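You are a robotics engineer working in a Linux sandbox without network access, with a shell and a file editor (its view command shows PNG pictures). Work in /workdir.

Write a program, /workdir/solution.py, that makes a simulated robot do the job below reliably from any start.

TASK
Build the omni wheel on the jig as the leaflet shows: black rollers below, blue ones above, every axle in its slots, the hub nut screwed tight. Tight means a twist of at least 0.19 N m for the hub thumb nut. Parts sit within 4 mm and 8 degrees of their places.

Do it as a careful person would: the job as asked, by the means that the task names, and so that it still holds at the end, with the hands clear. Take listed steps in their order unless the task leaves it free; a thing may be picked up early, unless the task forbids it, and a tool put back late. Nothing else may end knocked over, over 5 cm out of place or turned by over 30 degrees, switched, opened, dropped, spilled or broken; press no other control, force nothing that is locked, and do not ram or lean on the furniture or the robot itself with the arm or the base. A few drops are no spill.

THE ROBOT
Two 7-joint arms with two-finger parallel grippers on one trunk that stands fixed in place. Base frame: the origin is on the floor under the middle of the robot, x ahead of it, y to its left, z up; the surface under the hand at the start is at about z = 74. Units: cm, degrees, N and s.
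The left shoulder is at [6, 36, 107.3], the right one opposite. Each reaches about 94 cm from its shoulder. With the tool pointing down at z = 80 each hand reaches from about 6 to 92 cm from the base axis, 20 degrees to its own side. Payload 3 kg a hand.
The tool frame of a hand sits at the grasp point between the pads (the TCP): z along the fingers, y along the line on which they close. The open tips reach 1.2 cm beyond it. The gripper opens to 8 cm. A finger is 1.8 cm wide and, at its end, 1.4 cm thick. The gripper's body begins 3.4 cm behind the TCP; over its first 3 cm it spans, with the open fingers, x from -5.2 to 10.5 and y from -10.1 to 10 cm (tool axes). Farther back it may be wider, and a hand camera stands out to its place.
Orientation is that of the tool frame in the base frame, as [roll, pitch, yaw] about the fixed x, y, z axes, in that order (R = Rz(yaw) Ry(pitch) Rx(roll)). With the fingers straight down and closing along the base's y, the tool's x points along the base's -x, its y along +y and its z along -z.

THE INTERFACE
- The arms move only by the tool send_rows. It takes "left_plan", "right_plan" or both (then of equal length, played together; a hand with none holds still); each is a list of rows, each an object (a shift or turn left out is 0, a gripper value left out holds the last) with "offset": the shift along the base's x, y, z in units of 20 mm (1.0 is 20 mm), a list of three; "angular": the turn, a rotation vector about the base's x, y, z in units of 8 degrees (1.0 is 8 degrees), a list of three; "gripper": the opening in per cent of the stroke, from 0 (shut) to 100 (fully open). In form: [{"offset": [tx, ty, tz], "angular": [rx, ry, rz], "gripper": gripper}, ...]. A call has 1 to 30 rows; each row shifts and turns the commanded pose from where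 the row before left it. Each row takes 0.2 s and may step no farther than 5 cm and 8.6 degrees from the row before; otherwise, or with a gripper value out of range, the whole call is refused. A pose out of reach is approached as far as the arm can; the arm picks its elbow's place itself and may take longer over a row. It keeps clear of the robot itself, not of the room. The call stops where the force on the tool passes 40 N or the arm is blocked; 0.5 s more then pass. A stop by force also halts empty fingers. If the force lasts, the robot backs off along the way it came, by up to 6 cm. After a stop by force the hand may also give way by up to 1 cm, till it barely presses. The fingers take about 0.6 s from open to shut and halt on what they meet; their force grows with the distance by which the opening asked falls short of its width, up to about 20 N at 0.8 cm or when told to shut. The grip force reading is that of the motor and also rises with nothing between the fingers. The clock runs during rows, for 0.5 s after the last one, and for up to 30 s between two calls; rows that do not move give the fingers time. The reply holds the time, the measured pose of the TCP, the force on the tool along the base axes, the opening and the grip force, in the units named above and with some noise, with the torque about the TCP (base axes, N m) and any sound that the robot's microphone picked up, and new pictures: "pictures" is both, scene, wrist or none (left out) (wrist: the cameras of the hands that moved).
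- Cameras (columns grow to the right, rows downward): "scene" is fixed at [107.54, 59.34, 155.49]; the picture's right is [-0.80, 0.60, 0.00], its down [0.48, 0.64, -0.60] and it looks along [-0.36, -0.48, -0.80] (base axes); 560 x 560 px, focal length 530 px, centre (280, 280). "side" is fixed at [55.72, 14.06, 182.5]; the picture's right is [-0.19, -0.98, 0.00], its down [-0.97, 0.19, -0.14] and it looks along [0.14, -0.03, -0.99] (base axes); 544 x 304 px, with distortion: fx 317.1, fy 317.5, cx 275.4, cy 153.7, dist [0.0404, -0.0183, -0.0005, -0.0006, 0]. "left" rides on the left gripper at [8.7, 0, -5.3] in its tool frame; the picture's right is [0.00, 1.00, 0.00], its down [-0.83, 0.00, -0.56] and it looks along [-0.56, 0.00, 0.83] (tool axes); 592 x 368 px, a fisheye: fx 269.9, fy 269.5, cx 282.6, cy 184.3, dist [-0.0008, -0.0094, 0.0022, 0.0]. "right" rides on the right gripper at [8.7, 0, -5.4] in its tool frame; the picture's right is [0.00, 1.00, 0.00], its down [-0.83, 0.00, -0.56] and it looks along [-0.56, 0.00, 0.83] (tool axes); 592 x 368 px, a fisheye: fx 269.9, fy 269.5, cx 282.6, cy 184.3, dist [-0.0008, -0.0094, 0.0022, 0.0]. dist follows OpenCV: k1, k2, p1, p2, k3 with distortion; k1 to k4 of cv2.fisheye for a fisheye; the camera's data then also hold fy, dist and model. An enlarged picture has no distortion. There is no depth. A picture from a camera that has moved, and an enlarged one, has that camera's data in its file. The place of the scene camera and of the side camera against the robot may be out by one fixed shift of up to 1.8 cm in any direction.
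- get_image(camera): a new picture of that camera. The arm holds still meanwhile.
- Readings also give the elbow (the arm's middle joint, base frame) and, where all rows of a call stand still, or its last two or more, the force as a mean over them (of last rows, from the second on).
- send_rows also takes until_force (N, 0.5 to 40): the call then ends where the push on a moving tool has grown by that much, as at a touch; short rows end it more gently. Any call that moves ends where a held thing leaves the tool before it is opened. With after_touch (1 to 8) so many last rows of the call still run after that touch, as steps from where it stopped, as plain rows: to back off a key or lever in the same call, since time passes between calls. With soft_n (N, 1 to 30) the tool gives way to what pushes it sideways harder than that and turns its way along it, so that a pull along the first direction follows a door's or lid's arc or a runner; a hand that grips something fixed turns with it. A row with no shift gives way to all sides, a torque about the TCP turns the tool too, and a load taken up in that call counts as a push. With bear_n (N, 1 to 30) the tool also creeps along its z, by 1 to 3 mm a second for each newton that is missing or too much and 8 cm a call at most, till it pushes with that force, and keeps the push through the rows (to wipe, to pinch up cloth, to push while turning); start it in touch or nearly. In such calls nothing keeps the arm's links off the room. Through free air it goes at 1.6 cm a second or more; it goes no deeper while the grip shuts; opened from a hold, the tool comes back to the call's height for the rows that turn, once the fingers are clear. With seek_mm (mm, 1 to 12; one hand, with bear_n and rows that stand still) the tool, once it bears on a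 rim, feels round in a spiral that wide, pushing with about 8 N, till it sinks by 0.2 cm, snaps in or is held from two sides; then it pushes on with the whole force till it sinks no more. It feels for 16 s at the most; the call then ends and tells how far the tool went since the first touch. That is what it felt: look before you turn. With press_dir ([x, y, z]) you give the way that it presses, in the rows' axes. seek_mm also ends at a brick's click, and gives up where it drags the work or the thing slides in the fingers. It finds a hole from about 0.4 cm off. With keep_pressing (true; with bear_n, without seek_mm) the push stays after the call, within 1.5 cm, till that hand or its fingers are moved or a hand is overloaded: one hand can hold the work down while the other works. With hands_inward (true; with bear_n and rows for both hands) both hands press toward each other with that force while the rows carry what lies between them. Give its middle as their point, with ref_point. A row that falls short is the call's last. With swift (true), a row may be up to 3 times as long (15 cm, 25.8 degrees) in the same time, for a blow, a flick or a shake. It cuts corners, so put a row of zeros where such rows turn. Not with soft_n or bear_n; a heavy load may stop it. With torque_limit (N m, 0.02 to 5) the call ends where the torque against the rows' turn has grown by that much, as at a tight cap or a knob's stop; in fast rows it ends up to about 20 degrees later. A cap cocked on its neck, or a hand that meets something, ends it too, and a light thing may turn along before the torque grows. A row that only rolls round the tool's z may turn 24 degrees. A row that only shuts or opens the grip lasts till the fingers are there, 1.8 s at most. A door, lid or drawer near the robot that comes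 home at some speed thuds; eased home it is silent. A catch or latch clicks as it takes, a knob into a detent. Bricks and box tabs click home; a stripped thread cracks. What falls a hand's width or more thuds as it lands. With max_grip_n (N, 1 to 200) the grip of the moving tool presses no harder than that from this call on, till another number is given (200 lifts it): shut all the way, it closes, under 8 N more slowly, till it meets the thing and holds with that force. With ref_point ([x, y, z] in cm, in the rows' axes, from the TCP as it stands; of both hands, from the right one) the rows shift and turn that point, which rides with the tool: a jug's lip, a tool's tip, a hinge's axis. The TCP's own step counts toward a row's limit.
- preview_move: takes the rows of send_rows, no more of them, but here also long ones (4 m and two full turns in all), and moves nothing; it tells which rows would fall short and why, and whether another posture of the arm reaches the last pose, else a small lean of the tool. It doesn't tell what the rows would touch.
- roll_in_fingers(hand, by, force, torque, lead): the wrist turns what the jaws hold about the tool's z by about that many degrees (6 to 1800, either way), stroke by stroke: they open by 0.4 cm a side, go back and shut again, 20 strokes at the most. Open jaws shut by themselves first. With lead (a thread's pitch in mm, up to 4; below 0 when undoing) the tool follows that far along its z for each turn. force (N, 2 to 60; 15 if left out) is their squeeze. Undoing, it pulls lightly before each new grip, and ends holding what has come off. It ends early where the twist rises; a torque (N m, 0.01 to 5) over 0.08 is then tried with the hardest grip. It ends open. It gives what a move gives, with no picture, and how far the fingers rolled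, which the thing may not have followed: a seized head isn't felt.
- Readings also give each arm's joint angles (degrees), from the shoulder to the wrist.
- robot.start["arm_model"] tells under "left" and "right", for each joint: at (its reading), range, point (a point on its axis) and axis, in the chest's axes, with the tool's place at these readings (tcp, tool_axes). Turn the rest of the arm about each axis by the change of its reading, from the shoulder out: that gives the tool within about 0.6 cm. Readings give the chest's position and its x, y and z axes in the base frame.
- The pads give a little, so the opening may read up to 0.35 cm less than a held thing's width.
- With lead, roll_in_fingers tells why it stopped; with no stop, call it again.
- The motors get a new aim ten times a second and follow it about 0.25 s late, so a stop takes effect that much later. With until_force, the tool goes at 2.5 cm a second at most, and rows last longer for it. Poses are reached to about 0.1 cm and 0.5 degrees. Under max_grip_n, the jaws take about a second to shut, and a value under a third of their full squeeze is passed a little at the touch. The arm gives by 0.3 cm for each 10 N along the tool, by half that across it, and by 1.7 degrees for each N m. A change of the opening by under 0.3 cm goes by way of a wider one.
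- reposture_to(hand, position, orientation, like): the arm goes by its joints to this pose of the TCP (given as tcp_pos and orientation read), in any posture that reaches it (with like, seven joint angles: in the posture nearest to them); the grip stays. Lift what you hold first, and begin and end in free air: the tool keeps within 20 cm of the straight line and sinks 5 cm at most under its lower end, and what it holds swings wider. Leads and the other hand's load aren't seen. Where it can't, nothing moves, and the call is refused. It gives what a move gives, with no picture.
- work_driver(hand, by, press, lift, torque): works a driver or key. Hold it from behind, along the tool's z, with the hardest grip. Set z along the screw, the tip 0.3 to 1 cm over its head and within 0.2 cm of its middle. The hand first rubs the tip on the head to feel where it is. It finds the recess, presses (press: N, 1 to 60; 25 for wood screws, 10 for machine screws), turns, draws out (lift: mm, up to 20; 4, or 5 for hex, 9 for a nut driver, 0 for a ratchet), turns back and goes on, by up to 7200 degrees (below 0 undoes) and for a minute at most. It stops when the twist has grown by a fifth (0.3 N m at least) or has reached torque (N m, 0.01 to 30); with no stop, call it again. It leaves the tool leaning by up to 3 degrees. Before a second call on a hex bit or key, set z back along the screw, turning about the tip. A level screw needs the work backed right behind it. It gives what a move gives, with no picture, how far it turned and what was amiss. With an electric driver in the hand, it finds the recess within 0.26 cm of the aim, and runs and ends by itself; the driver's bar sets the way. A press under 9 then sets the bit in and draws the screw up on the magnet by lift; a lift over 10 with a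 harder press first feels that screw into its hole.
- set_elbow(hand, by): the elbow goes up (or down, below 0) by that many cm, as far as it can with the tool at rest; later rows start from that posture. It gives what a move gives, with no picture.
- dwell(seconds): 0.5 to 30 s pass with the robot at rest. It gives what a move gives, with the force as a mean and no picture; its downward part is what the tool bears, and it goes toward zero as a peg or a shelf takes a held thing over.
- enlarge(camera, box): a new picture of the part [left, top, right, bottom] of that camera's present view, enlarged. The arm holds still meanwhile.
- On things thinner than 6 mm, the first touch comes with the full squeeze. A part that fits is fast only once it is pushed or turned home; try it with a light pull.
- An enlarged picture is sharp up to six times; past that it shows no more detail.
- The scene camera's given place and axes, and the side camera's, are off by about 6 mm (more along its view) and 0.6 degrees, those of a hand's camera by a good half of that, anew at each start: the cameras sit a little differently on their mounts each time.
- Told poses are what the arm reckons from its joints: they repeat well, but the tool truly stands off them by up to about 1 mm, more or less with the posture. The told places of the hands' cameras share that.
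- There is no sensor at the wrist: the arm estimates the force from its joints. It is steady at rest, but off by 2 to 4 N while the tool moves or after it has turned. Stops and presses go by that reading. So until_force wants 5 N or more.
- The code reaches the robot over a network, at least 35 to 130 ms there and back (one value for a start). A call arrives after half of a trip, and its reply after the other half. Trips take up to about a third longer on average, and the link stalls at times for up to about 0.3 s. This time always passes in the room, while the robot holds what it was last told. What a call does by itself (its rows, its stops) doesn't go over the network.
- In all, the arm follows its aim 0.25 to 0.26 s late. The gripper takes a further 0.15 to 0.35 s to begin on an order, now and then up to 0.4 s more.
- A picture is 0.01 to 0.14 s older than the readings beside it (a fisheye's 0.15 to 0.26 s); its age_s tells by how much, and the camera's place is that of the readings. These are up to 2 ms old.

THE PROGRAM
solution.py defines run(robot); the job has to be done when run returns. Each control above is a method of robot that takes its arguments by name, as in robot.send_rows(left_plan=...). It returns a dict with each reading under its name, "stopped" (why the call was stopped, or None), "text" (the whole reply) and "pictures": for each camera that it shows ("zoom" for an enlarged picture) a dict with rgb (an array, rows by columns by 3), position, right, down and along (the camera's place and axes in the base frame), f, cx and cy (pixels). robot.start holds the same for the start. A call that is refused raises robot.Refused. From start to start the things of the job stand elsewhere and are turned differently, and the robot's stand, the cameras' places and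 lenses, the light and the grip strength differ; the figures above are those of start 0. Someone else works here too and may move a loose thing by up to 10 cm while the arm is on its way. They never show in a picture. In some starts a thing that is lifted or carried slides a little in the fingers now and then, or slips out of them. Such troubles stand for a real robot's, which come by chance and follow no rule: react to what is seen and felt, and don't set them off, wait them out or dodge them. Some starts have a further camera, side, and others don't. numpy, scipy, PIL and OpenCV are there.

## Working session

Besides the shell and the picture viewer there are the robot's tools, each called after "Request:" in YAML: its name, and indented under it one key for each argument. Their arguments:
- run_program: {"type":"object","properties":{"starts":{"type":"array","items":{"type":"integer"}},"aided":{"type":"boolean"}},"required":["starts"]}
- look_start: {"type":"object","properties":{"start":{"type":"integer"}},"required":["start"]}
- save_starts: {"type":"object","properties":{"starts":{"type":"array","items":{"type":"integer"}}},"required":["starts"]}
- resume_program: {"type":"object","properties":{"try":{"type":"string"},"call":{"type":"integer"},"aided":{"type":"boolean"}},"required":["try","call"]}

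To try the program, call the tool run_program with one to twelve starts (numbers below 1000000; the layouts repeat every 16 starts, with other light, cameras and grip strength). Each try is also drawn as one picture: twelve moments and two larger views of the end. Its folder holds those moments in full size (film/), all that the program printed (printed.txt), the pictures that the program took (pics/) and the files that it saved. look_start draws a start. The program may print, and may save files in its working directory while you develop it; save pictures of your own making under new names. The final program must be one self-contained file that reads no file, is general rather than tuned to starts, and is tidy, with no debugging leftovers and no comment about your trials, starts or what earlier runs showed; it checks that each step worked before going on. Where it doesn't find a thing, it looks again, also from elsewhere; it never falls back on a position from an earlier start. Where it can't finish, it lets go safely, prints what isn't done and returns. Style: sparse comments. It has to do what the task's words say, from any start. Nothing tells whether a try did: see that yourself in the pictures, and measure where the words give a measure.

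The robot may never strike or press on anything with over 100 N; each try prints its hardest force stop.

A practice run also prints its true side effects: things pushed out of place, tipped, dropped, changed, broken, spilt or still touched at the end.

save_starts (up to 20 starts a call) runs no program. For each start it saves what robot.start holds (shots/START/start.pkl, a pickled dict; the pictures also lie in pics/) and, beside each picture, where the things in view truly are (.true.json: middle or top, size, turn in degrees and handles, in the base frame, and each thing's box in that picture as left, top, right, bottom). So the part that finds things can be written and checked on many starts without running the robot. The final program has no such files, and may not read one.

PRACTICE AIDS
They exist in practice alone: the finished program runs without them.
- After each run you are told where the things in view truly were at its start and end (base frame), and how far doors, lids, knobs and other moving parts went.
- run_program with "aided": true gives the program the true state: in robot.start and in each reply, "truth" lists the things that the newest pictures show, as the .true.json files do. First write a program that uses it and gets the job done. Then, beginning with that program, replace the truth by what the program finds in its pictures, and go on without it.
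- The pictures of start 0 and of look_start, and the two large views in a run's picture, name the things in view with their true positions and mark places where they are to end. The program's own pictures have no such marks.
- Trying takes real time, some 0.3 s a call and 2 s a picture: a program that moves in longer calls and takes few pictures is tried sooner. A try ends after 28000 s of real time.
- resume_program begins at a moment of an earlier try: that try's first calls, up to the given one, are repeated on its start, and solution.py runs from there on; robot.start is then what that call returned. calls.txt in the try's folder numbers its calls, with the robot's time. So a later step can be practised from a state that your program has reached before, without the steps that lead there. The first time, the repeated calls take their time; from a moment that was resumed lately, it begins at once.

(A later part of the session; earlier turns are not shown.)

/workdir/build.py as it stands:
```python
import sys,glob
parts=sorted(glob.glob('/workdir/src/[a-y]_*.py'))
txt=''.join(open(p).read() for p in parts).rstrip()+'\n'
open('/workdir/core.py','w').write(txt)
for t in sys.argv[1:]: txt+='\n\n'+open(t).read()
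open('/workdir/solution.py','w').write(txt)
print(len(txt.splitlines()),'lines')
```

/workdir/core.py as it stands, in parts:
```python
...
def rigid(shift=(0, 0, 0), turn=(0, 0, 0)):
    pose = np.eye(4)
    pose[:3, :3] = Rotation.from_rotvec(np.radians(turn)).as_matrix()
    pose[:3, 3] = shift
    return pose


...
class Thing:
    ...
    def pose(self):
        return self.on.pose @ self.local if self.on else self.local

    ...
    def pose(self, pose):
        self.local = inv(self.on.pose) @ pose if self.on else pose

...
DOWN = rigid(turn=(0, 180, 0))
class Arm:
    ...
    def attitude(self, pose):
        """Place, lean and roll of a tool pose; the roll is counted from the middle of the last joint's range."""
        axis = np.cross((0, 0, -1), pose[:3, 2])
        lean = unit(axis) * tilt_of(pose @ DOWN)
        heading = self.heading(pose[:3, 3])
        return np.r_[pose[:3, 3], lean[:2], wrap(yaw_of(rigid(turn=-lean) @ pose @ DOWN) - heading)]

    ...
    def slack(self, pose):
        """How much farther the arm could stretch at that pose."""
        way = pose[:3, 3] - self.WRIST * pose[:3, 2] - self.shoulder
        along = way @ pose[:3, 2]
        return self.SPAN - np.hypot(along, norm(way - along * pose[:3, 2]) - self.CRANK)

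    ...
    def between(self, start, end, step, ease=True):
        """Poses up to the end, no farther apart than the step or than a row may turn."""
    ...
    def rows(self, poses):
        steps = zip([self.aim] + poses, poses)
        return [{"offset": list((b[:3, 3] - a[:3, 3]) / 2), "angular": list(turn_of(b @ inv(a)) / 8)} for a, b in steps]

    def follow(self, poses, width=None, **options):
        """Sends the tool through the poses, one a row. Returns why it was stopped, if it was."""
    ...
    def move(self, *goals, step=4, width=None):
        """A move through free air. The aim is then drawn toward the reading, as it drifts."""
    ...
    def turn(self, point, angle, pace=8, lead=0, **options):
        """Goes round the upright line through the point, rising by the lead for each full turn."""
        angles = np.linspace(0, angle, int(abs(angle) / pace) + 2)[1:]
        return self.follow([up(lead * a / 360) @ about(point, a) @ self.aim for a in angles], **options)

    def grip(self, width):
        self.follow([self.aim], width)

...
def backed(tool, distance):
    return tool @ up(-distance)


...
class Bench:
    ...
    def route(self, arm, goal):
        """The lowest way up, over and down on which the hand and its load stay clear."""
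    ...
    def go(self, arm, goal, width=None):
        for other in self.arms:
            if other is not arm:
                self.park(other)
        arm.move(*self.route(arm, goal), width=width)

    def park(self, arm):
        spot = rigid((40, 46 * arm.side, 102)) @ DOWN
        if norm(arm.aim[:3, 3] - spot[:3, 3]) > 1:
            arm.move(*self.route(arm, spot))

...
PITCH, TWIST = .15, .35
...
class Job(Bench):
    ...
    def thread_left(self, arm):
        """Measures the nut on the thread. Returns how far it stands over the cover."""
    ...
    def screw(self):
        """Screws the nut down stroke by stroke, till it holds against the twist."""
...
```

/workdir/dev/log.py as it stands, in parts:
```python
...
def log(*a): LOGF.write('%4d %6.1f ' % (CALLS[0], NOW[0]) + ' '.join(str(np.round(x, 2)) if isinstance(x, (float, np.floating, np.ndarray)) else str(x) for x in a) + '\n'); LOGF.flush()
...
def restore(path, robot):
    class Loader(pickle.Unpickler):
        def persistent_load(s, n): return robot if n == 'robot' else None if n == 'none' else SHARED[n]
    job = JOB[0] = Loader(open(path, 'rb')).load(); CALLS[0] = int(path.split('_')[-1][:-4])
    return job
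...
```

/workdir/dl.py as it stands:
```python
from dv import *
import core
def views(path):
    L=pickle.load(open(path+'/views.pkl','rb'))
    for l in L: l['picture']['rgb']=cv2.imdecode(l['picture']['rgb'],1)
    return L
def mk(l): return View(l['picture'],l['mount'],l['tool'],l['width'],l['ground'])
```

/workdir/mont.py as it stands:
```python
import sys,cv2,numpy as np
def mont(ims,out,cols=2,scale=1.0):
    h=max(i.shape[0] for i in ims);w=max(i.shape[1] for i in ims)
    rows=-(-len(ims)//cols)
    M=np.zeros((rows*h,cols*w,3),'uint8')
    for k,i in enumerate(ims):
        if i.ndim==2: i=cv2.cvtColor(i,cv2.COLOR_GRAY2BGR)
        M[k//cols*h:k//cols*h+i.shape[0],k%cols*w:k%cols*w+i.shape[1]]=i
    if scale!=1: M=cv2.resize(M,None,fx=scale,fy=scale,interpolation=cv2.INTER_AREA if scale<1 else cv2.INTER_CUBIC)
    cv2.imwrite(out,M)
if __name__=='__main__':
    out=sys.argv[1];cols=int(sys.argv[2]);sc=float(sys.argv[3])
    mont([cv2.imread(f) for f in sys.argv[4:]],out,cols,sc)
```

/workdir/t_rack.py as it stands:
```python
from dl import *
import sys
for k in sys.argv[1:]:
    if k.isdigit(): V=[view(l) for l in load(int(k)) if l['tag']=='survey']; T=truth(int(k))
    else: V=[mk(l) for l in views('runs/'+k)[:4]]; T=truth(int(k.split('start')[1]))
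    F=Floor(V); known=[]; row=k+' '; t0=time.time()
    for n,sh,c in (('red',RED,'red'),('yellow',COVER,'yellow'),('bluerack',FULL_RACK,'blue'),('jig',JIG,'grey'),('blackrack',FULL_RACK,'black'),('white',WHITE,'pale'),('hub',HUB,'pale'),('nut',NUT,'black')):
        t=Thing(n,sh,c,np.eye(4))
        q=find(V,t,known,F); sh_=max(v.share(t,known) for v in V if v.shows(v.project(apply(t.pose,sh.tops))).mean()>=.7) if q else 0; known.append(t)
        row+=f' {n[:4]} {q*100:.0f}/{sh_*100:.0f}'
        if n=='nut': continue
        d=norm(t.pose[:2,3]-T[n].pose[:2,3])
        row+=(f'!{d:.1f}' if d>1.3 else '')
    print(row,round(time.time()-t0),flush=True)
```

Request:
run_program:
  starts: [4,6,9,2]

```text
start 4: the program ran to its end; ended at 421 s after 218 calls; force stops 0; side effects: none; picture: runs/016_start4/film.png
truly, at the start (base frame, cm): wheel hub middle [83.7, -26.5, 78.3], turned 151.0 degrees; red spoke plate middle [83.4, 19.0, 74.7], turned 158.0 degrees; white spoke plate middle [82.3, -9.7, 75.2], turned 38.0 degrees; yellow cover plate middle [79.6, 38.9, 74.7], turned 168.0 degrees; black roller middle [62.0, 31.5, 75.6], turned -90.0 degrees; black roller middle [62.0, 26.9, 75.6], turned -90.0 degrees; black roller middle [62.0, 22.3, 75.6], turned -90.0 degrees; black roller middle [62.0, 17.7, 75.6], turned -90.0 degrees; black roller middle [62.0, 13.1, 75.6], turned -90.0 degrees; black roller middle [62.0, 8.5, 75.6], turned -90.0 degrees; blue roller middle [62.0, -0.5, 75.6], turned -90.0 degrees; blue roller middle [62.0, -5.1, 75.6], turned -90.0 degrees; blue roller middle [62.0, -9.7, 75.6], turned -90.0 degrees; blue roller middle [62.0, -14.3, 75.6], turned -90.0 degrees; blue roller middle [62.0, -18.9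, 75.6], turned -90.0 degrees; blue roller middle [62.0, -23.5, 75.6], turned -90.0 degrees
truly, at the end (base frame, cm): wheel hub middle [78.0, 4.0, 79.7], turned 30.0 degrees; red spoke plate middle [78.1, 4.0, 78.3], turned 91.0 degrees; white spoke plate middle [78.1, 4.0, 80.2], turned 31.0 degrees; yellow cover plate middle [79.6, 38.9, 74.7], turned 168.0 degrees; black roller middle [77.8, 10.4, 78.5], turned 91.0 degrees; black roller middle [83.6, 0.8, 78.5], turned 151.0 degrees; black roller middle [72.6, 0.6, 78.5], turned -149.0 degrees; black roller middle [78.3, -2.5, 78.5], turned -88.0 degrees; black roller middle [72.5, 7.1, 78.5], turned 151.0 degrees; black roller middle [83.6, 7.2, 78.5], turned -148.0 degrees; blue roller middle [62.0, -0.5, 75.6], turned -90.0 degrees; blue roller middle [62.0, -5.1, 75.6], turned -90.0 degrees; blue roller middle [62.0, -9.7, 75.6], turned -90.0 degrees; blue roller middle [62.0, -14.3, 75.6], turned -90.0 degrees; blue roller middle [62.0, -18.9, 75.6], turned -90.0 degrees; blue roller middle [62.0, -23.5, 75.6], turned -90.0 degrees
"solution.py", line 1205, in recover
    raise Trouble("the %s is lost" % thing.name)
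<run_path>.Trouble: the blue roller is lost

start 6: the program ran to its end; ended at 752 s after 400 calls; force stops 0; side effects: none; picture: runs/016_start6/film.png
truly, at the start (base frame, cm): wheel hub middle [87.5, -39.6, 78.3], turned -51.0 degrees; red spoke plate middle [79.1, 14.1, 74.7], turned -18.0 degrees; white spoke plate middle [77.3, -18.1, 75.2], turned -35.0 degrees; yellow cover plate middle [74.0, 32.5, 74.7], turned -90.0 degrees; black roller middle [62.0, 26.5, 75.6], turned -90.0 degrees; black roller middle [62.0, 21.9, 75.6], turned -90.0 degrees; black roller middle [62.0, 17.3, 75.6], turned -90.0 degrees; black roller middle [62.0, 12.7, 75.6], turned -90.0 degrees; black roller middle [62.0, 8.1, 75.6], turned -90.0 degrees; black roller middle [62.0, 3.5, 75.6], turned -90.0 degrees; blue roller middle [62.0, -5.5, 75.6], turned -90.0 degrees; blue roller middle [62.0, -10.1, 75.6], turned -90.0 degrees; blue roller middle [62.0, -14.7, 75.6], turned -90.0 degrees; blue roller middle [62.0, -19.3, 75.6], turned -90.0 degrees; blue roller middle [62.0, -23.9, 75.6], turned -90.0 degrees; blue roller middle [62.0, -28.5, 75.6], turned -90.0 degrees
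truly, at the end (base frame, cm): wheel hub middle [78.0, -1.0, 79.7], turned 90.0 degrees; red spoke plate middle [78.0, -1.0, 78.3], turned -28.0 degrees; white spoke plate middle [78.0, -1.0, 80.2], turned 151.0 degrees; yellow cover plate middle [78.0, -1.0, 82.2], turned -88.0 degrees; black roller middle [78.3, -7.4, 78.5], turned -88.0 degrees; black roller middle [72.4, 2.0, 78.5], turned -28.0 degrees; black roller middle [83.4, 2.4, 78.5], turned 32.0 degrees; black roller middle [77.7, 5.4, 78.5], turned 91.0 degrees; black roller middle [83.6, -4.0, 78.5], turned -28.0 degrees; black roller middle [72.6, -4.4, 78.5], turned 32.0 degrees; blue roller middle [81.4, -6.4, 81.0], turned -59.0 degrees; blue roller middle [74.9, -6.5, 81.0], turned 61.0 degrees; blue roller middle [71.7, -1.1, 81.0], turned 1.0 degrees; blue roller middle [74.8, 4.5, 81.0], turned -59.0 degrees; blue roller middle [81.1, 4.5, 81.0], turned -119.0 degrees; blue roller middle [84.4, -0.9, 81.0], turned -179.0 degrees
ove
    raise Trouble("the %s hand was stopped on its way" % self.name)
<run_path>.Trouble: the right hand was stopped on its way

start 9: the program ran to its end; ended at 791 s after 420 calls; force stops 0; side effects: none; picture: runs/016_start9/film.png
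truly, at the start (base frame, cm): wheel hub middle [69.4, -18.0, 78.3], turned -3.0 degrees; red spoke plate middle [77.8, 18.4, 74.7], turned 32.0 degrees; white spoke plate middle [83.2, -18.2, 75.2], turned -164.0 degrees; yellow cover plate middle [74.8, 38.0, 74.7], turned -90.0 degrees; black roller middle [62.0, 31.5, 75.6], turned -90.0 degrees; black roller middle [62.0, 26.9, 75.6], turned -90.0 degrees; black roller middle [62.0, 22.3, 75.6], turned -90.0 degrees; black roller middle [62.0, 17.7, 75.6], turned -90.0 degrees; black roller middle [62.0, 13.1, 75.6], turned -90.0 degrees; black roller middle [62.0, 8.5, 75.6], turned -90.0 degrees; blue roller middle [62.0, -0.5, 75.6], turned -90.0 degrees; blue roller middle [62.0, -5.1, 75.6], turned -90.0 degrees; blue roller middle [62.0, -9.7, 75.6], turned -90.0 degrees; blue roller middle [62.0, -14.3, 75.6], turned -90.0 degrees; blue roller middle [62.0, -18.9, 75.6], turned -90.0 degrees; blue roller middle [62.0, -23.5, 75.6], turned -90.0 degrees
truly, at the end (base frame, cm): wheel hub middle [78.0, 4.0, 79.7], turned 91.0 degrees; red spoke plate middle [78.0, 4.0, 78.3], turned 93.0 degrees; white spoke plate middle [78.0, 4.0, 80.2], turned 33.0 degrees; yellow cover plate middle [78.0, 4.0, 82.2], turned -147.0 degrees; black roller middle [83.7, 1.1, 78.5], turned -27.0 degrees; black roller middle [72.6, 0.6, 78.5], turned 33.0 degrees; black roller middle [77.7, 10.4, 78.5], turned 93.0 degrees; black roller middle [72.3, 6.9, 78.5], turned 153.0 degrees; black roller middle [83.4, 7.4, 78.5], turned 33.0 degrees; black roller middle [78.2, -2.4, 78.5], turned 93.0 degrees; blue roller middle [74.5, 9.3, 81.0], turned 123.0 degrees; blue roller middle [84.3, 4.4, 81.0], turned 3.0 degrees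; blue roller middle [81.4, -1.4, 81.0], turned 123.0 degrees; blue roller middle [75.1, -1.8, 81.0], turned -117.0 degrees; blue roller middle [71.7, 3.6, 81.0], turned 3.0 degrees; blue roller middle [81.0, 9.6, 81.0], turned -117.0 degrees

start 2: the program ran to its end; ended at 363 s after 187 calls; force stops 0; side effects: ow hub is still touched; picture: runs/016_start2/film.png
truly, at the start (base frame, cm): wheel hub middle [85.5, -30.7, 78.3], turned -113.0 degrees; red spoke plate middle [82.6, 24.3, 74.7], turned 91.0 degrees; white spoke plate middle [84.9, -8.4, 75.2], turned -8.0 degrees; yellow cover plate middle [85.6, 43.2, 74.7], turned -94.0 degrees; black roller middle [67.0, 36.6, 75.6], turned -90.0 degrees; black roller middle [67.0, 32.0, 75.6], turned -90.0 degrees; black roller middle [67.0, 27.4, 75.6], turned -90.0 degrees; black roller middle [67.0, 22.8, 75.6], turned -90.0 degrees; black roller middle [67.0, 18.2, 75.6], turned -90.0 degrees; black roller middle [67.0, 13.6, 75.6], turned -90.0 degrees; blue roller middle [67.0, 4.6, 75.6], turned -90.0 degrees; blue roller middle [67.0, 0.0, 75.6], turned -90.0 degrees; blue roller middle [67.0, -4.6, 75.6], turned -90.0 degrees; blue roller middle [67.0, -9.2, 75.6], turned -90.0 degrees; blue roller middle [67.0, -13.8, 75.6], turned -90.0 degrees; blue roller middle [67.0, -18.4, 75.6], turned -90.0 degrees
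truly, at the end (base frame, cm): wheel hub middle [82.6, 9.3, 81.2], turned 28.0 degrees; red spoke plate middle [82.7, 9.2, 79.8], turned 28.0 degrees; white spoke plate middle [84.9, -8.4, 75.2], turned -8.0 degrees; yellow cover plate middle [85.6, 43.2, 74.7], turned -94.0 degrees; black roller middle [77.0, 6.2, 79.8], turned -150.0 degrees; black roller middle [77.2, 12.6, 79.4], turned 149.0 degrees; black roller middle [82.9, 15.5, 79.6], turned -96.0 degrees; black roller middle [67.0, 22.8, 75.6], turned -90.0 degrees; black roller middle [67.0, 18.2, 75.6], turned -90.0 degrees; black roller middle [67.0, 13.6, 75.6], turned -90.0 degrees; blue roller middle [67.0, 4.6, 75.6], turned -90.0 degrees; blue roller middle [67.0, 0.0, 75.6], turned -90.0 degrees; blue roller middle [67.0, -4.6, 75.6], turned -90.0 degrees; blue roller middle [67.0, -9.2, 75.6], turned -90.0 degrees; blue roller middle [67.0, -13.8, 75.6], turned -90.0 degrees; blue roller middle [67.0, -18.4, 75.6], turned -90.0 degrees
elf.recover()
    ~~~~~~~~~~~~^^
  File "solution.py", line 1196, in recover
    raise Trouble("stuck")
<run_path>.Trouble: stuck
```

```bash
cd /workdir; cat > tr.sh <<'EOF'
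#!/bin/bash
# tr.sh run [before] [width] : the lines before the first trouble
grep -v "^  File\|^    [a-z~^]\|SNAP\|  route" runs/$1/log.txt | grep -m${4:-1} -B${2:-8} "TROUBLE" | sed 's/np.float64//g; s/array//g; s/  */ /g; s/\[ /[/g; s/the force on the tool changed.*//' | cut -c1-${3:-190}
EOF
chmod +x tr.sh; for k in 4 6 2; do echo "== $k"; ./tr.sh 016_start$k 11; done; echo; grep "LEFT\|SNAP" runs/016_start9/log.txt | tail -16 | cut -c1-100
```

```text
== 4
 200 386.0 locate 63 red plate match 0.9 moved [0. -0.01 0.04] [-0.09 0.12 -0.06] at [78.15 3.9 77.54 -0.11 0.09 -29.16]
 200 386.0 held 63 white plate match 0.83 moved [0.01 -0.02 0.01] [0.05 0. -0.03] at [78.14 3.89 78.99 -0.23 0.03 30.7 ]
 200 386.0 RESULT white plate [0.01 0.05 0.21]
 201 387.5 follow right 1 2.3 {} err [-0.03 0.03 0.13] [-0.24 -0.06 -0.18] w 2.27 F [-0.4 0.7 2.1] T [-0.14 -0.17 -0.02]
 202 389.5 follow right 7 None {} err [0.06 0.06 0.16] [-0.1 -0.1 -0.18] w 2.27 F [0.1 0.1 -1.7] T [-0.13 -0.09 -0.03]
 203 389.5 locate 64 red plate match 0.88 moved [-0.01 0.07 0.09] [-0. 0. -0.08] at [78.13 3.97 77.59 -0. 0. -29.24]
 203 389.5 locate 64 white plate match 0.91 moved [-0.01 -0.01 0.04] [-0. -0.05 -0.06] at [78.12 3.96 79.03 -0.02 -0.04 30.7 ]
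 203 389.5 RESULT white plate [0.02 0.04 0.05]
 203 389.5 plan blue roller ('right', (0.21), ([62. , -32.7, 76. , -0. , 0. , -48.8]), ([71.7, 3.9, 81.3, -0. , 0. , 14.5])) cpu 0.25
 204 394.4 follow right 19 3.1 {} err [0.05 0.07 0.02] [0.13 -0.01 0.32] w 3.08 F [-0.5 0.8 2.2] T [-0.15 -0.3 -0.04]
 205 394.4 locate 65 blue roller match 0.1 moved [-1.04 0.98 0. ] [-0. 0. 17.56] at [60.96 -31.7 75.67 -0.03 0. 17.15]
 205 394.4 TROUBLE the blue roller isn't where it was
== 6
 352 638.1 locate 110 blue roller match 0.92 moved [0.01 0.04 0.08] [-0.01 -0.01 0.03] at [74.95 -6.53 81.13 0.02 0.1 150.71]
 352 638.1 RESULT blue roller [0.04 0.08 0.03]
 352 638.1 plan cover ('left', (2.2), ([74.1, 32.4, 75.6, -4.9, -8.7, 18.4]), ([78.1, -1. , 83.1, -5. , -8.7, 42.8])) cpu 0.06
 354 646.8 follow right 34 None {} err [-0.14 0. -0.08] [-0.1 -0.1 0.2] w 3.12 F [0.5 4.2 5.5] T [-0.56 -0.44 -0.47]
 355 652.3 follow left 22 6.8 {} err [0.1 -0.03 0.03] [-0.09 0.05 -0.2 ] w 6.8 F [-1.7 0.8 -1.7] T [-0.27 -0.08 -0.14]
 356 652.3 locate 111 cover match 0.97 moved [-0.02 0.02 0.02] [-0.16 0.16 -0.02] at [74.04 32.41 74.02 -0.11 0.2 30.36]
 357 653.6 follow left 1 None {} err [0.02 -0.03 0.02] [0.07 -0.11 -0.17] w 6.8 F [-1.5 1.9 -1.5] T [-0.41 -0.13 -0.2 ]
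 358 655.4 follow left 6 None {'until_force': 10} err [-0.06 -0.04 -0.05] [0.12 -0.03 -0.17] w 6.8 F [-0.7 -2. 1.7] T [0.21 -0.07 0.03]
 359 657.2 follow left 1 0 {} err [-0.07 -0. -0.03] [0.07 -0.11 -0.17] w 5.36 F [0. -1.6 1.5] T [0.2 -0.06 0.04]
 360 659.7 STOP send_rows stopped in row 5 (left hand): the held thing left the tool; the commanded pose is now the measured one
 360 659.7 follow left 5 None {} err [-0.09 0.03 0. ] [0.12 -0.03 -0.17] w 0.0 F [-0.3 -1.8 -0.7] T [0.27 -0.01 0.06]
 360 659.7 TROUBLE the left hand was stopped on its way
== 2
 60 142.3 locate 20 hub match 0.9 moved [0.01 0.01 0.11] [0.04 -0.36 0.31] at [82.97 9.07 75.44 -0.3 -0.16 150.21]
 60 142.3 RESULT hub [0.01 0.11 0.36]
 60 142.3 plan red plate ('left', (0.59), ([80.4, 20.5, 75.6, -0. , 0. , -61.9]), ([78.6, 9. , 79. , 0. , 0.1, -114.4])) cpu 0.04
 61 148.0 follow left 23 2.3 {} err [0.01 0.02 -0.03] [-0.18 0.1 -0.04] w 2.26 F [-4.8 3.8 -1.5] T [0.14 -0.52 0.51]
 62 148.0 locate 21 red plate match 0.9 moved [0.02 -0.01 0. ] [0.1 0.04 0.03] at [82.49 24.35 74. 0.1 0.02 31.37]
 63 149.1 follow left 1 None {} err [-0.01 0.05 0.12] [-0.18 0.01 -0.07] w 2.26 F [-4.3 1.8 -2. ] T [0.38 -0.39 0.37]
 64 150.9 follow left 6 None {'until_force': 10} err [0. 0.03 -0.08] [-0.18 0.01 -0.07] w 2.26 F [0. 1.1 0. ] T [-0.21 -0.06 0.03]
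 65 152.2 follow left 1 0 {} err [0.01 0.07 -0.08] [0.05 0.22 -0.07] w 1.15 F [0.8 0.7 -0.1] T [-0.08 -0.03 0.11]
 66 153.8 follow left 5 None {} err [-0.02 0.04 -0.12] [-0.04 0.27 -0.07] w 1.15 F [-0.3 1.2 -0.9] T [-0.19 -0.15 0.04]
 67 156.3 STOP send_rows stopped in row 9 (left hand): the held thing left the tool; the commanded pose is now the measured one
 67 156.3 follow left 17 None {} err [1.54 10.24 1.01] [0.06 -0.18 54.56] w 0.0 F [0.1 0.7 0.8] T [-0.09 0.07 0.11]
 67 156.3 TROUBLE the left hand was stopped on its way

 267  473.4 SNAP 267
 287  498.2 SNAP 287
 305  530.6 SNAP 305
 322  561.0 SNAP 322
 338  585.4 SNAP 338
 354  618.6 SNAP 354
 357  631.4 LEFT 1.05 [  0.01  -0.03   2.55   0.07   0.04 -49.31]
 366  653.8 LEFT 0.94 [  0.04  -0.09   2.44  -0.24  -0.02 -57.27]
 374  676.1 LEFT 0.82 [  0.05  -0.11   2.32  -0.29  -0.12 -67.11]
 382  697.8 LEFT 0.64 [  0.02  -0.04   2.14   0.01  -0.04 -77.14]
 390  718.1 LEFT 0.62 [  0.1   -0.23   2.12  -0.99   0.07 -86.4 ]
 398  738.7 LEFT 0.42 [  0.06  -0.08   1.92   0.53  -0.3  -99.21]
 406  759.4 LEFT 0.28 [   0.05   -0.09    1.78    0.21   -0.35 -108.75]
 414  782.0 LEFT 0.29 [   0.17   -0.3     1.79    0.68   -1.2  -118.27]
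 420  790.9 LEFT 0.09 [  -0.02   -0.07    1.59   -0.06   -0.1  -142.69]
 420  790.9 SNAP 420
```

```bash
cd /workdir && grep -h "TROUBLE\|calibrate\|SOUND\|STOP" runs/016_start[246]/log.txt | sed 's/  */ /g; s/the commanded pose.*//' | cut -c1-150; echo; ./tr.sh 016_start2 9 200 2 | tail -10;  ./tr.sh 016_start6 9 200 2 | tail -10; python3 build.py; python3 t_rack.py 016_start4
```

```text
 18 43.6 calibrate right 0.82 [ 0.01 -0.25 0.19 0.35 0.19 0.14] [66.96 -6.96 74.04 -0.1 0.01 -0.15]
 28 70.6 calibrate left 0.81 [-0.49 0. -0.02 -0.18 0.01 0.01] [66.92 25.1 74.06 0.03 0. -0.05]
 67 156.3 STOP send_rows stopped in row 9 (left hand): the held thing left the tool; 
 67 156.3 TROUBLE the left hand was stopped on its way
 82 193.6 TROUBLE the red plate isn't where it was
 107 248.7 STOP send_rows stopped in row 20 (left hand): the force on the tool changed by as much as was asked; 
 171 349.3 STOP send_rows stopped in row 6 (left hand): the force on the tool changed by as much as was asked; 
 187 362.5 TROUBLE the hub doesn't go into its seat
 187 362.5 TROUBLE stuck
 18 48.3 calibrate right 0.53 [ 0.3 -0.11 0.02 -0.24 0.04 0.27] [ 62.08 -21.17 74.07 -0.03 0.01 -0.42]
 28 73.3 calibrate left 0.7 [ 0.04 -0.04 0.61 -0.23 0.04 -0.09] [62.06 20.09 74.04 -0.02 0. 0.26]
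 61 144.6 STOP send_rows stopped in row 19 (left hand): the force on the tool changed by as much as was asked; 
 161 321.9 STOP send_rows stopped in row 6 (left hand): the force on the tool changed by as much as was asked; 
 194 378.6 STOP send_rows stopped in row 15 (right hand): the force on the tool changed by as much as was asked; 
 205 394.4 TROUBLE the blue roller isn't where it was
 218 421.1 TROUBLE the blue roller is lost
 18 45.4 calibrate right 0.76 [-0.08 -0.26 -0.24 -0.38 0.16 0.27] [ 62.05 -16.99 73.98 -0.07 0.02 -0.14]
 28 71.6 calibrate left 0.75 [ 0.19 0.09 0.59 0.04 -0.1 -0.51] [62.01 14.95 74.03 -0.05 0.03 0.36]
 111 236.3 STOP send_rows stopped in row 6 (left hand): the force on the tool changed by as much as was asked; 
 338 624.5 STOP send_rows stopped in row 4 (right hand): the force on the tool changed by as much as was asked; 
 343 629.4 STOP send_rows stopped in row 7 (right hand): the force on the tool changed by as much as was asked; 
 360 659.7 STOP send_rows stopped in row 5 (left hand): the held thing left the tool; 
 360 659.7 TROUBLE the left hand was stopped on its way
 385 709.3 STOP send_rows stopped in row 6 (left hand): the force on the tool changed by as much as was asked; 
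 397 748.5 TROUBLE the right hand was stopped on its way
 400 752.3 TROUBLE the right hand was stopped on its way

 71 166.8 follow left 25 8 {} err [-0.03 0.03 0.01] [-0.2 -0.1 0.3] w 7.99 F [3.6 -1.7 2.9] T [-0.4 0.29 -0.43]
 73 170.0 follow left 12 8 {} err [-0.05 -0.04 0. ] [0.2 0.2 -0.2] w 7.99 F [5.1 -1.6 2.6] T [-0.45 0.5 -0.44]
 75 174.1 follow left 16 None {} err [-0.05 0.07 -0.01] [0.1 0.1 -0. ] w 7.99 F [4.3 -3.3 2.5] T [-0.24 0.41 -0.45]
 76 177.7 follow right 12 8 {} err [0.05 0. -0.02] [0.3 -0.2 0. ] w 7.94 F [-0.1 -0.3 -0.8] T [0.19 0.02 -0.32]
 78 181.0 follow right 12 8 {} err [0.01 -0.02 0. ] [0. 0.2 -0.1] w 7.94 F [-1.3 -0.7 -0.5] T [0.17 -0.07 -0.23]
 79 181.0 plan red plate ('left', (0.6), ([80.4, 20.7, 75.5, 0. , 0.1, -62.2]), ([78.6, 9. , 79. , 0. , 0.1, -114.4])) cpu 0.03
 80 185.8 follow right 16 None {} err [-0.02 0. -0.02] [-0.1 0.1 0.3] w 7.94 F [-0.8 -1. -0.5] T [0.18 0.14 -0.39]
 81 193.6 follow left 30 2.3 {} err [0. -0.06 0. ] [0.31 0.07 0.28] w 2.28 F [-0.7 1.2 1. ] T [-0.13 -0.1 0.1 ]
 82 193.6 locate 26 red plate match 0.48 moved [-0.01 -0.14 0.07] [-0.38 -0.03 -0.04] at [82.48 24.39 73.95 -0.34 0.16 31.09]
 82 193.6 TROUBLE the red plate isn't where it was
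 393 717.6 follow left 7 None {} err [-0.05 0.07 0.02] [-0.07 -0.17 0.26] w 6.84 F [0.3 -0.4 -1.9] T [0.06 -0.08 -0.12]
 394 717.6 locate 122 white plate match 0.75 moved [-0. -0.06 0.06] [-0.01 0.16 0.06] at [78.04 -1.09 78.96 -0.21 0.04 -148.29]
 394 717.6 locate 122 cover match 0.95 moved [0. -0. 0.01] [-0.19 0.06 0.19] at [78.05 -1.09 81.48 -0.13 0.27 31.9 ]
 394 717.6 RESULT cover [0. 0.01 0.2 ]
 394 717.6 plan None None cpu 0.03
 394 717.6 RELAY
 395 739.9 follow left 26 None {} err [0.01 0.06 0.07] [-0. 0.2 0.1] w 6.84 F [-0.8 0.5 -2.4] T [-0.14 -0.16 -0.1 ]
 397 748.5 SHORT time_s: 748.5 | left_tcp_pos: [40.04, 46.04, 102.06] | left_orientation: [-180.0, -0.2, 180.0] | left_force: [1.2, -0.5, -0.7] | left_ft_torque: [0.14, 0.14, -0.27] | left_grip_width:
 397 748.5 follow right 38 5.8 {} err [0.11 -0.01 8.27] [0.17 -0.29 -0.07] w 5.8 F [0.1 0.2 0.3] T [-0.23 0.04 -0.01]
 397 748.5 TROUBLE the right hand was stopped on its way
1227 lines
016_start4  red 90/98 yell 87/95 blue 58/79!9.6 jig 81/98 blac 67/100 whit 87/100 hub 84/100 nut 95/96 10
```

```bash
cd /workdir && grep -v "^  File\|^    [a-z~^]\|SNAP\|  route" runs/016_start2/log.txt | awk '$1>=161 && $1<=178' | sed 's/np.float64//g; s/array//g; s/  */ /g; s/\[ /[/g; s/the force on the tool changed.*//; s/ T \[.*//' | cut -c1-170; grep "route" runs/016_start6/log.txt | tail -2; python3 mont.py v/a.jpg 3 0.8 runs/016_start2/o026_fit.jpg $(ls runs/016_start2/o0*.jpg | tail -9 | head -2)
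```

```text
 161 335.9 follow left 11 4 {} err [-0.01 -0.1 0.07] [0. -0.01 -0.1 ] w 3.98 F [0.2 -0.1 1.4]
 162 335.9 locate 51 hub match 0.91 moved [0. -0.02 -0.04] [0.03 -0.03 0.23] at [82.96 9. 75.36 -0.02 -0.04 150.43]
 163 337.1 follow left 1 None {} err [0.05 0.07 0.05] [-0.02 0.02 0.17] w 3.98 F [0.2 -0.2 1.8]
 164 338.9 follow left 6 None {'until_force': 10} err [0.01 -0.03 0.01] [-0.02 0.02 0.27] w 3.98 F [-0.7 -0.2 0.6]
 165 340.1 follow left 1 0 {} err [0.02 -0.03 0.02] [-0.02 0.02 0.27] w 2.35 F [-0.3 -0.1 0.4]
 166 342.5 follow left 5 None {} err [-0. -0.02 0.07] [-0.32 -0.08 0.22] w 1.06 F [0.2 -0.7 1.9]
 167 345.3 follow left 11 None {} err [-0.04 0.06 0.01] [0.11 -0.28 0.32] w 1.03 F [-3. 4.2 0.9]
 168 346.1 follow left 1 None {} err [-0.05 0.03 -0.21] [0.14 -0.3 0.19] w 1.03 F [-1.1 3.5 -1.8]
 169 346.1 locate 52 jig match 0.21 moved [0. 0.15 0.01] [0.01 0.01 0.36] at [82.96 9.17 74.01 -0.02 0.01 -179.75]
 169 346.1 held 52 hub match 0.58 moved [-0.21 0.37 -0.27] [5.02 2.96 -0.41] at [82.74 9.44 77.12 6.15 -1.96 89.57]
 170 347.4 follow left 1 None {} err [-0.01 -0.13 -0.16] [0.29 -0.1 -0.01] w 1.03 F [1.6 -1. -4.6]
 171 349.3 STOP send_rows stopped in row 6 (left hand): 
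 171 349.3 follow left 7 None {'until_force': 14} err [0.06 -0.14 1.81] [-0.33 -0.24 -0.17] w 1.03 F [0.7 -2. 1.5]
 172 349.3 locate 53 jig match 0.18 moved [0.01 0.4 -0. ] [0. -0.01 0.11] at [82.97 9.57 74. 0.02 0. -179.64]
 172 349.3 held 53 hub match 0.64 moved [-0.25 0.39 0.01] [3.63 2.05 -0.66] at [82.8 9.38 77.13 4.02 -1.16 89.38]
 172 349.3 RESULT hub [0.26 1.73 3.78]
 173 350.4 follow left 1 None {} err [-0.16 -0.12 -0.35] [0.01 0.51 0.36] w 1.06 F [3.9 -5.8 -3.7]
 174 350.4 locate 54 jig match 0.15 moved [0.07 0.18 -0. ] [0. -0. 1.17] at [83.04 9.76 74. 0.01 0. -178.47]
 174 350.4 held 54 hub match 0.64 moved [0.45 -0.66 -0.37] [-6.83 -4.67 -0.2 ] at [83.21 8.8 76.88 -8.62 2.14 90.33]
 175 351.6 follow left 1 None {} err [-0.22 0.02 -0.47] [-0.03 0.62 -0.11] w 1.06 F [-2.3 -4.5 -5.9]
 176 353.5 follow left 6 None {'until_force': 18} err [0.15 -0.08 1.5 ] [-0.18 -0.07 -0.21] w 1.06 F [-5.8 -4. 16. ]
 177 353.5 locate 55 jig match 0.22 moved [-0.42 -0.39 0. ] [0. 0. 0.06] at [82.63 9.36 74. -0. 0.01 -178.41]
 177 353.5 held 55 hub match 0.43 moved [0.7 -1.32 -0.57] [-9.25 -5.34 0.18] at [83.9 8.33 76.23 -11.66 3.3 91.2 ]
 177 353.5 RESULT hub [1.64 0.82 10.88]
 178 355.9 follow left 7 None {} err [-0.15 0.31 0.27] [0.17 -0.01 -0.02] w 1.03 F [-1.3 0.4 -3.4]
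 395  739.9    route right [ 91.2 -32.4  78.8   2.4 -39.9 136.1] h 101.99 cpu 0.07
    arm.move(*self.route(arm, goal), width=width)
```

View /workdir/v/a.jpg

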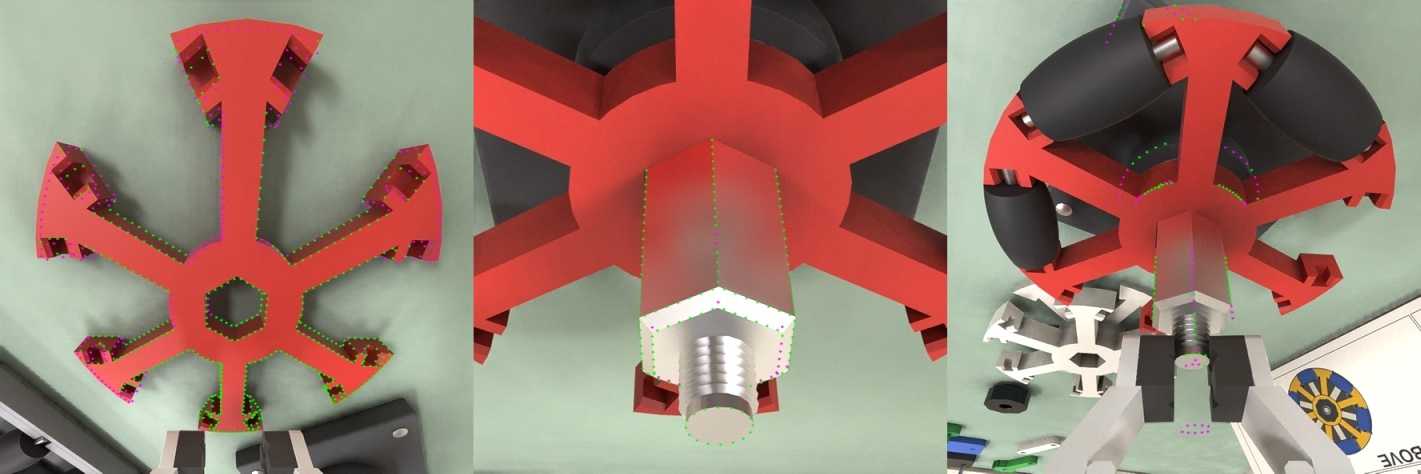

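```bash
cd /workdir && grep -v "^  File\|^    [a-z~^]\|SNAP\|  route" runs/016_start9/log.txt | awk '$1>=350 && $1<=366 || $1>=413' | grep -v "locate.*cover" | sed 's/np.float64//g; s/array//g; s/  */ /g; s/\[ /[/g; s/the force on the tool changed.*//; s/ at \[.*//' | cut -c1-170
cat > dev/nut2.py <<'EOF'
def tighten(self, arm, grip, tool, stroke):
    nut = self.nut
    def rest():
        T = []
        for _ in range(3): arm.follow([arm.aim]); T.append(arm.torque[2])
        return np.array(T)
    arm.move(tool(), step=1); arm.grip(0); r0 = arm.attitude(arm.pose)[5]; log('T0', rest())
    for k in range(60):
        arm.turn(nut.pose[:3, 3], -7.9, lead=PITCH); T = arm.torque[2]
        log('T', round(arm.attitude(arm.pose)[5] - r0, 1), T, 'w', arm.width, 'F', arm.force)
        if T > .7 or arm.attitude(arm.pose)[5] < -130: break
    log('held', rest()); arm.grip(grip.wide); log('open', rest()); self.thread_left(arm)
Job.tighten = tighten
def main(robot):
    restore('/workdir/runs/016_start9/state_420.pkl', robot).screw()
EOF
python3 build.py dev/log.py dev/nut2.py
```

```text
 350 611.2 follow right 1 None {} err [0.02 0.01 -0.02] [0.08 0.32 -0.12] w 4.07 F [-0.8 -0.8 -1.8] T [0.16 -0.05 -0.16]
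 351 612.3 follow right 3 None {'until_force': 8} err [0.04 -0. 0.21] [0.07 0.32 -0.02] w 4.07 F [-1.3 -0.7 4.6] T [0.07 0.04 0.07]
 352 615.3 follow right 12 None {'torque_limit': 0.35} err [0.08 -0.06 0.22] [-0.03 -0.16 -0.07] w 4.07 F [2.1 -1.1 3.9] T [-0.22 -0.08 0.12]
 353 616.9 follow right 1 5.8 {} err [-0.01 -0.01 -0.01] [-0.03 -0.09 -0. ] w 5.77 F [0.9 0.7 0.1] T [-0.2 0.03 0.07]
 354 618.6 follow right 6 None {} err [-0.03 0.05 -0.17] [-0.03 -0.09 -0. ] w 5.77 F [0.5 1. 0. ] T [-0.19 0.12 0.07]
 355 625.2 follow right 27 None {} err [-0.05 0.1 -0.08] [0.1 0. 0.3] w 5.77 F [0.9 0.4 -0.4] T [-0.09 0.19 0.01]
 356 631.4 follow left 26 5.8 {} err [0.14 0.07 -0.06] [-0.12 -0.07 0.22] w 5.85 F [-0.6 -1.5 1. ] T [0.35 0.13 0.25]
 357 631.4 locate 109 nut match 0.91 moved [-0. -0.03 0.01] [0.07 -0.04 0.77]
 357 631.4 LEFT 1.05 [0.01 -0.03 2.55 0.07 0.04 -49.31]
 358 633.5 follow left 6 None {} err [0.04 0.01 0.03] [-0.15 -0.17 0.22] w 5.85 F [0.3 -1.5 0.5] T [0.37 0.29 0.19]
 359 635.3 follow left 1 0 {} err [-0.01 0.02 0.02] [-0.06 -0. 0.13] w 4.07 F [0.2 -1.7 0.2] T [0.37 0.28 0.21]
 360 636.0 follow left 1 None {} err [0. 0.01 0.32] [-0.06 -0. 0.13] w 4.07 F [-0.7 -1.6 5.2] T [0.43 0.39 0.17]
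 362 644.4 follow left 36 None {'torque_limit': 0.35} err [0. -0.05 0.33] [0.16 0.3 -0.07] w 4.07 F [-2.2 1.4 1.9] T [0.02 -0.02 -0.06]
 363 645.5 follow left 1 5.8 {} err [0.01 0.02 -0.23] [-0.04 -0.09 -0. ] w 5.77 F [-0.3 1.1 -1.4] T [0. 0.02 -0.24]
 365 653.8 follow left 36 None {} err [0.04 0.04 -0.19] [-0.19 0.05 0.13] w 5.77 F [0.7 -1.1 0.5] T [0.33 0.35 0.08]
 366 653.8 locate 110 nut match 0.92 moved [-0.01 -0.1 -0.11] [-0.13 0.19 -7.97]
 366 653.8 LEFT 0.94 [0.04 -0.09 2.44 -0.24 -0.02 -57.27]
 413 782.0 follow left 35 None {} err [-0.01 -0.03 0.18] [-0.07 0.12 0.13] w 5.77 F [0. -1.7 1.2] T [0.42 0.1 0.07]
 414 782.0 locate 116 nut match 0.62 moved [-0.01 -0.34 0.01] [-0.94 -0.64 -9.53]
 414 782.0 LEFT 0.29 [0.17 -0.3 1.79 0.68 -1.2 -118.27]
 415 783.0 follow left 1 None {} err [0.04 -0.05 0.19] [0.1 0.39 -0.08] w 5.77 F [-0.2 -1.6 0.5] T [0.32 0.17 0.07]
 416 784.7 follow left 1 0 {} err [-0.07 -0.06 0.09] [-0.06 0.16 -0.05] w 4.07 F [-1.6 -3.5 3.2] T [0.45 0.33 0.06]
 417 787.3 STOP send_rows stopped in row 10 (left hand): the torque grew by the amount asked; the commanded pose is now the measured one
 417 787.3 follow left 36 None {'torque_limit': 0.35} err [-0.21 0.14 0.23] [-0.17 0.75 -146.05] w 4.07 F [-1.3 -1.3 0.5] T [0.11 -0.03 -0.06]
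 418 788.4 follow left 1 5.8 {} err [0. 0. 0.] [-0.1 -0.02 0.5 ] w 5.77 F [0.9 -1.8 -0.4] T [0.17 0.06 0.01]
 419 790.9 follow left 9 None {} err [0.06 0.02 -0.01] [-0.27 0.17 0.35] w 5.77 F [1. -0.6 0.9] T [0.07 0.08 0.05]
 420 790.9 locate 117 nut match 0.9 moved [-0.05 -0.05 -0.2 ] [-0.02 0.05 -24.42]
 420 790.9 LEFT 0.09 [-0.02 -0.07 1.59 -0.06 -0.1 -142.69]
1337 lines
```

Request:
resume_program:
  try: "016_start9"
  call: 420

```text
start 9: the program ran to its end; ended at 808 s after 19 calls; force stops 0; side effects: none; picture: runs/017_start9/film.png
truly, at the start (base frame, cm): wheel hub middle [69.4, -18.0, 78.3], turned -3.0 degrees; red spoke plate middle [77.8, 18.4, 74.7], turned 32.0 degrees; white spoke plate middle [83.2, -18.2, 75.2], turned -164.0 degrees; yellow cover plate middle [74.8, 38.0, 74.7], turned -90.0 degrees; black roller middle [62.0, 31.5, 75.6], turned -90.0 degrees; black roller middle [62.0, 26.9, 75.6], turned -90.0 degrees; black roller middle [62.0, 22.3, 75.6], turned -90.0 degrees; black roller middle [62.0, 17.7, 75.6], turned -90.0 degrees; black roller middle [62.0, 13.1, 75.6], turned -90.0 degrees; black roller middle [62.0, 8.5, 75.6], turned -90.0 degrees; blue roller middle [62.0, -0.5, 75.6], turned -90.0 degrees; blue roller middle [62.0, -5.1, 75.6], turned -90.0 degrees; blue roller middle [62.0, -9.7, 75.6], turned -90.0 degrees; blue roller middle [62.0, -14.3, 75.6], turned -90.0 degrees; blue roller middle [62.0, -18.9, 75.6], turned -90.0 degrees; blue roller middle [62.0, -23.5, 75.6], turned -90.0 degrees
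truly, at the end (base frame, cm): wheel hub middle [78.0, 4.0, 79.7], turned 86.0 degrees; red spoke plate middle [78.0, 4.0, 78.3], turned 88.0 degrees; white spoke plate middle [78.0, 4.0, 80.2], turned 27.0 degrees; yellow cover plate middle [78.0, 4.0, 82.2], turned -153.0 degrees; black roller middle [83.4, 0.6, 78.5], turned -33.0 degrees; black roller middle [72.3, 1.1, 78.5], turned 28.0 degrees; black roller middle [78.3, 10.4, 78.5], turned 88.0 degrees; black roller middle [72.6, 7.4, 78.5], turned 148.0 degrees; black roller middle [83.7, 6.9, 78.5], turned 28.0 degrees; black roller middle [77.6, -2.4, 78.5], turned 88.0 degrees; blue roller middle [75.0, 9.6, 81.0], turned 118.0 degrees; blue roller middle [84.3, 3.8, 81.0], turned -3.0 degrees; blue roller middle [80.9, -1.7, 81.0], turned 117.0 degrees; blue roller middle [74.6, -1.5, 81.0], turned -123.0 degrees; blue roller middle [71.7, 4.2, 81.0], turned -3.0 degrees; blue roller middle [81.5, 9.3, 81.0], turned -122.0 degrees
```

```bash
cd /workdir; grep " T \|T0\|held\|open\|LEFT\|SOUND\|STOP" runs/017_start9/log.txt | grep -v follow | sed 's/  */ /g' | cut -c1-120
```

```text
 422 792.9 LEFT 0.05 [ 0.01 -0.01 1.55 0.04 0.13 -143.17]
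 427 799.2 T0 [0.14 0.14 0.15]
 428 800.0 T -7.1 0.41 w 4.11 F [ 0. -1.1 1. ]
 429 800.8 T -15.2 0.39 w 4.11 F [ 2.1 -0.8 0.2]
 430 801.6 T -23.4 0.23 w 4.0 F [ 1.8 0.4 -0.7]
 431 802.4 T -30.0 0.86 w 4.03 F [ 1.8 -1.2 0.3]
 434 804.6 held [0.87 0.87 0.85]
 438 808.0 open [-0.02 -0.01 -0.02]
 439 808.0 LEFT 0.15 [ 0.11 -0.19 1.65 0.16 -0.1 -146.81]
```

```bash
cd /workdir && ls runs/016_start6/state_3[6-9]*; cat > dev/x1.py <<'EOF'
def main(robot):
    J = restore('/workdir/runs/016_start6/state_394.pkl', robot); arm = J.arms[1]; nut = J.nut
    J.park(J.arms[0])
    def pv(goal):
        poses = [arm.aim]
        for g in J.route(arm, goal): poses += [arm.between(poses[-1], g, 30, ease=False)][0][-1:]
        r = robot.r.preview_move(right_plan=arm.rows(poses[1:]))
        log('PV', arm.attitude(goal).round(), float(arm.slack(goal)), {k: v for k, v in r.items() if k not in ('text', 'pictures') and not k.startswith(('left_', 'right_', 'chest'))}, r['text'].replace('\n', ' | ')[-420:])
    for lean, yaw in ((40, 182), (30, 182), (48, 182), (-30, 2), (-40, 2), (-35, 2)):
        pv(rigid(nut.pose[:3, 3], (0, 0, yaw)) @ rigid((0, 0, 1.7), (0, lean, 0)) @ DOWN)
    g = rigid(nut.pose[:3, 3], (0, 0, 182)) @ rigid((0, 0, 1.7), (0, 40, 0)) @ DOWN
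    try: J.go(arm, backed(g, 4))
    except Trouble: pass
    log(LAST[0]['text'])
EOF
python3 build.py dev/log.py dev/x1.py
```

```text
runs/016_start6/state_372.pkl
runs/016_start6/state_394.pkl
1336 lines
```

Request:
resume_program:
  try: "016_start6"
  call: 394

```text
start 6: the program ran to its end; ended at 735 s after 9 calls; force stops 0; side effects: none; picture: runs/018_start6/film.png
truly, at the start (base frame, cm): wheel hub middle [87.5, -39.6, 78.3], turned -51.0 degrees; red spoke plate middle [79.1, 14.1, 74.7], turned -18.0 degrees; white spoke plate middle [77.3, -18.1, 75.2], turned -35.0 degrees; yellow cover plate middle [74.0, 32.5, 74.7], turned -90.0 degrees; black roller middle [62.0, 26.5, 75.6], turned -90.0 degrees; black roller middle [62.0, 21.9, 75.6], turned -90.0 degrees; black roller middle [62.0, 17.3, 75.6], turned -90.0 degrees; black roller middle [62.0, 12.7, 75.6], turned -90.0 degrees; black roller middle [62.0, 8.1, 75.6], turned -90.0 degrees; black roller middle [62.0, 3.5, 75.6], turned -90.0 degrees; blue roller middle [62.0, -5.5, 75.6], turned -90.0 degrees; blue roller middle [62.0, -10.1, 75.6], turned -90.0 degrees; blue roller middle [62.0, -14.7, 75.6], turned -90.0 degrees; blue roller middle [62.0, -19.3, 75.6], turned -90.0 degrees; blue roller middle [62.0, -23.9, 75.6], turned -90.0 degrees; blue roller middle [62.0, -28.5, 75.6], turned -90.0 degrees
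truly, at the end (base frame, cm): wheel hub middle [78.0, -1.0, 79.7], turned 90.0 degrees; red spoke plate middle [78.0, -1.0, 78.3], turned -28.0 degrees; white spoke plate middle [78.0, -1.0, 80.2], turned 151.0 degrees; yellow cover plate middle [78.0, -1.0, 82.2], turned -88.0 degrees; black roller middle [78.3, -7.4, 78.5], turned -88.0 degrees; black roller middle [72.4, 2.0, 78.5], turned -28.0 degrees; black roller middle [83.4, 2.4, 78.5], turned 32.0 degrees; black roller middle [77.7, 5.4, 78.5], turned 91.0 degrees; black roller middle [83.6, -4.0, 78.5], turned -28.0 degrees; black roller middle [72.6, -4.4, 78.5], turned 32.0 degrees; blue roller middle [81.4, -6.4, 81.0], turned -59.0 degrees; blue roller middle [74.9, -6.5, 81.0], turned 61.0 degrees; blue roller middle [71.7, -1.1, 81.0], turned 1.0 degrees; blue roller middle [74.8, 4.5, 81.0], turned -59.0 degrees; blue roller middle [81.1, 4.5, 81.0], turned -119.0 degrees; blue roller middle [84.4, -0.9, 81.0], turned -179.0 degrees
```

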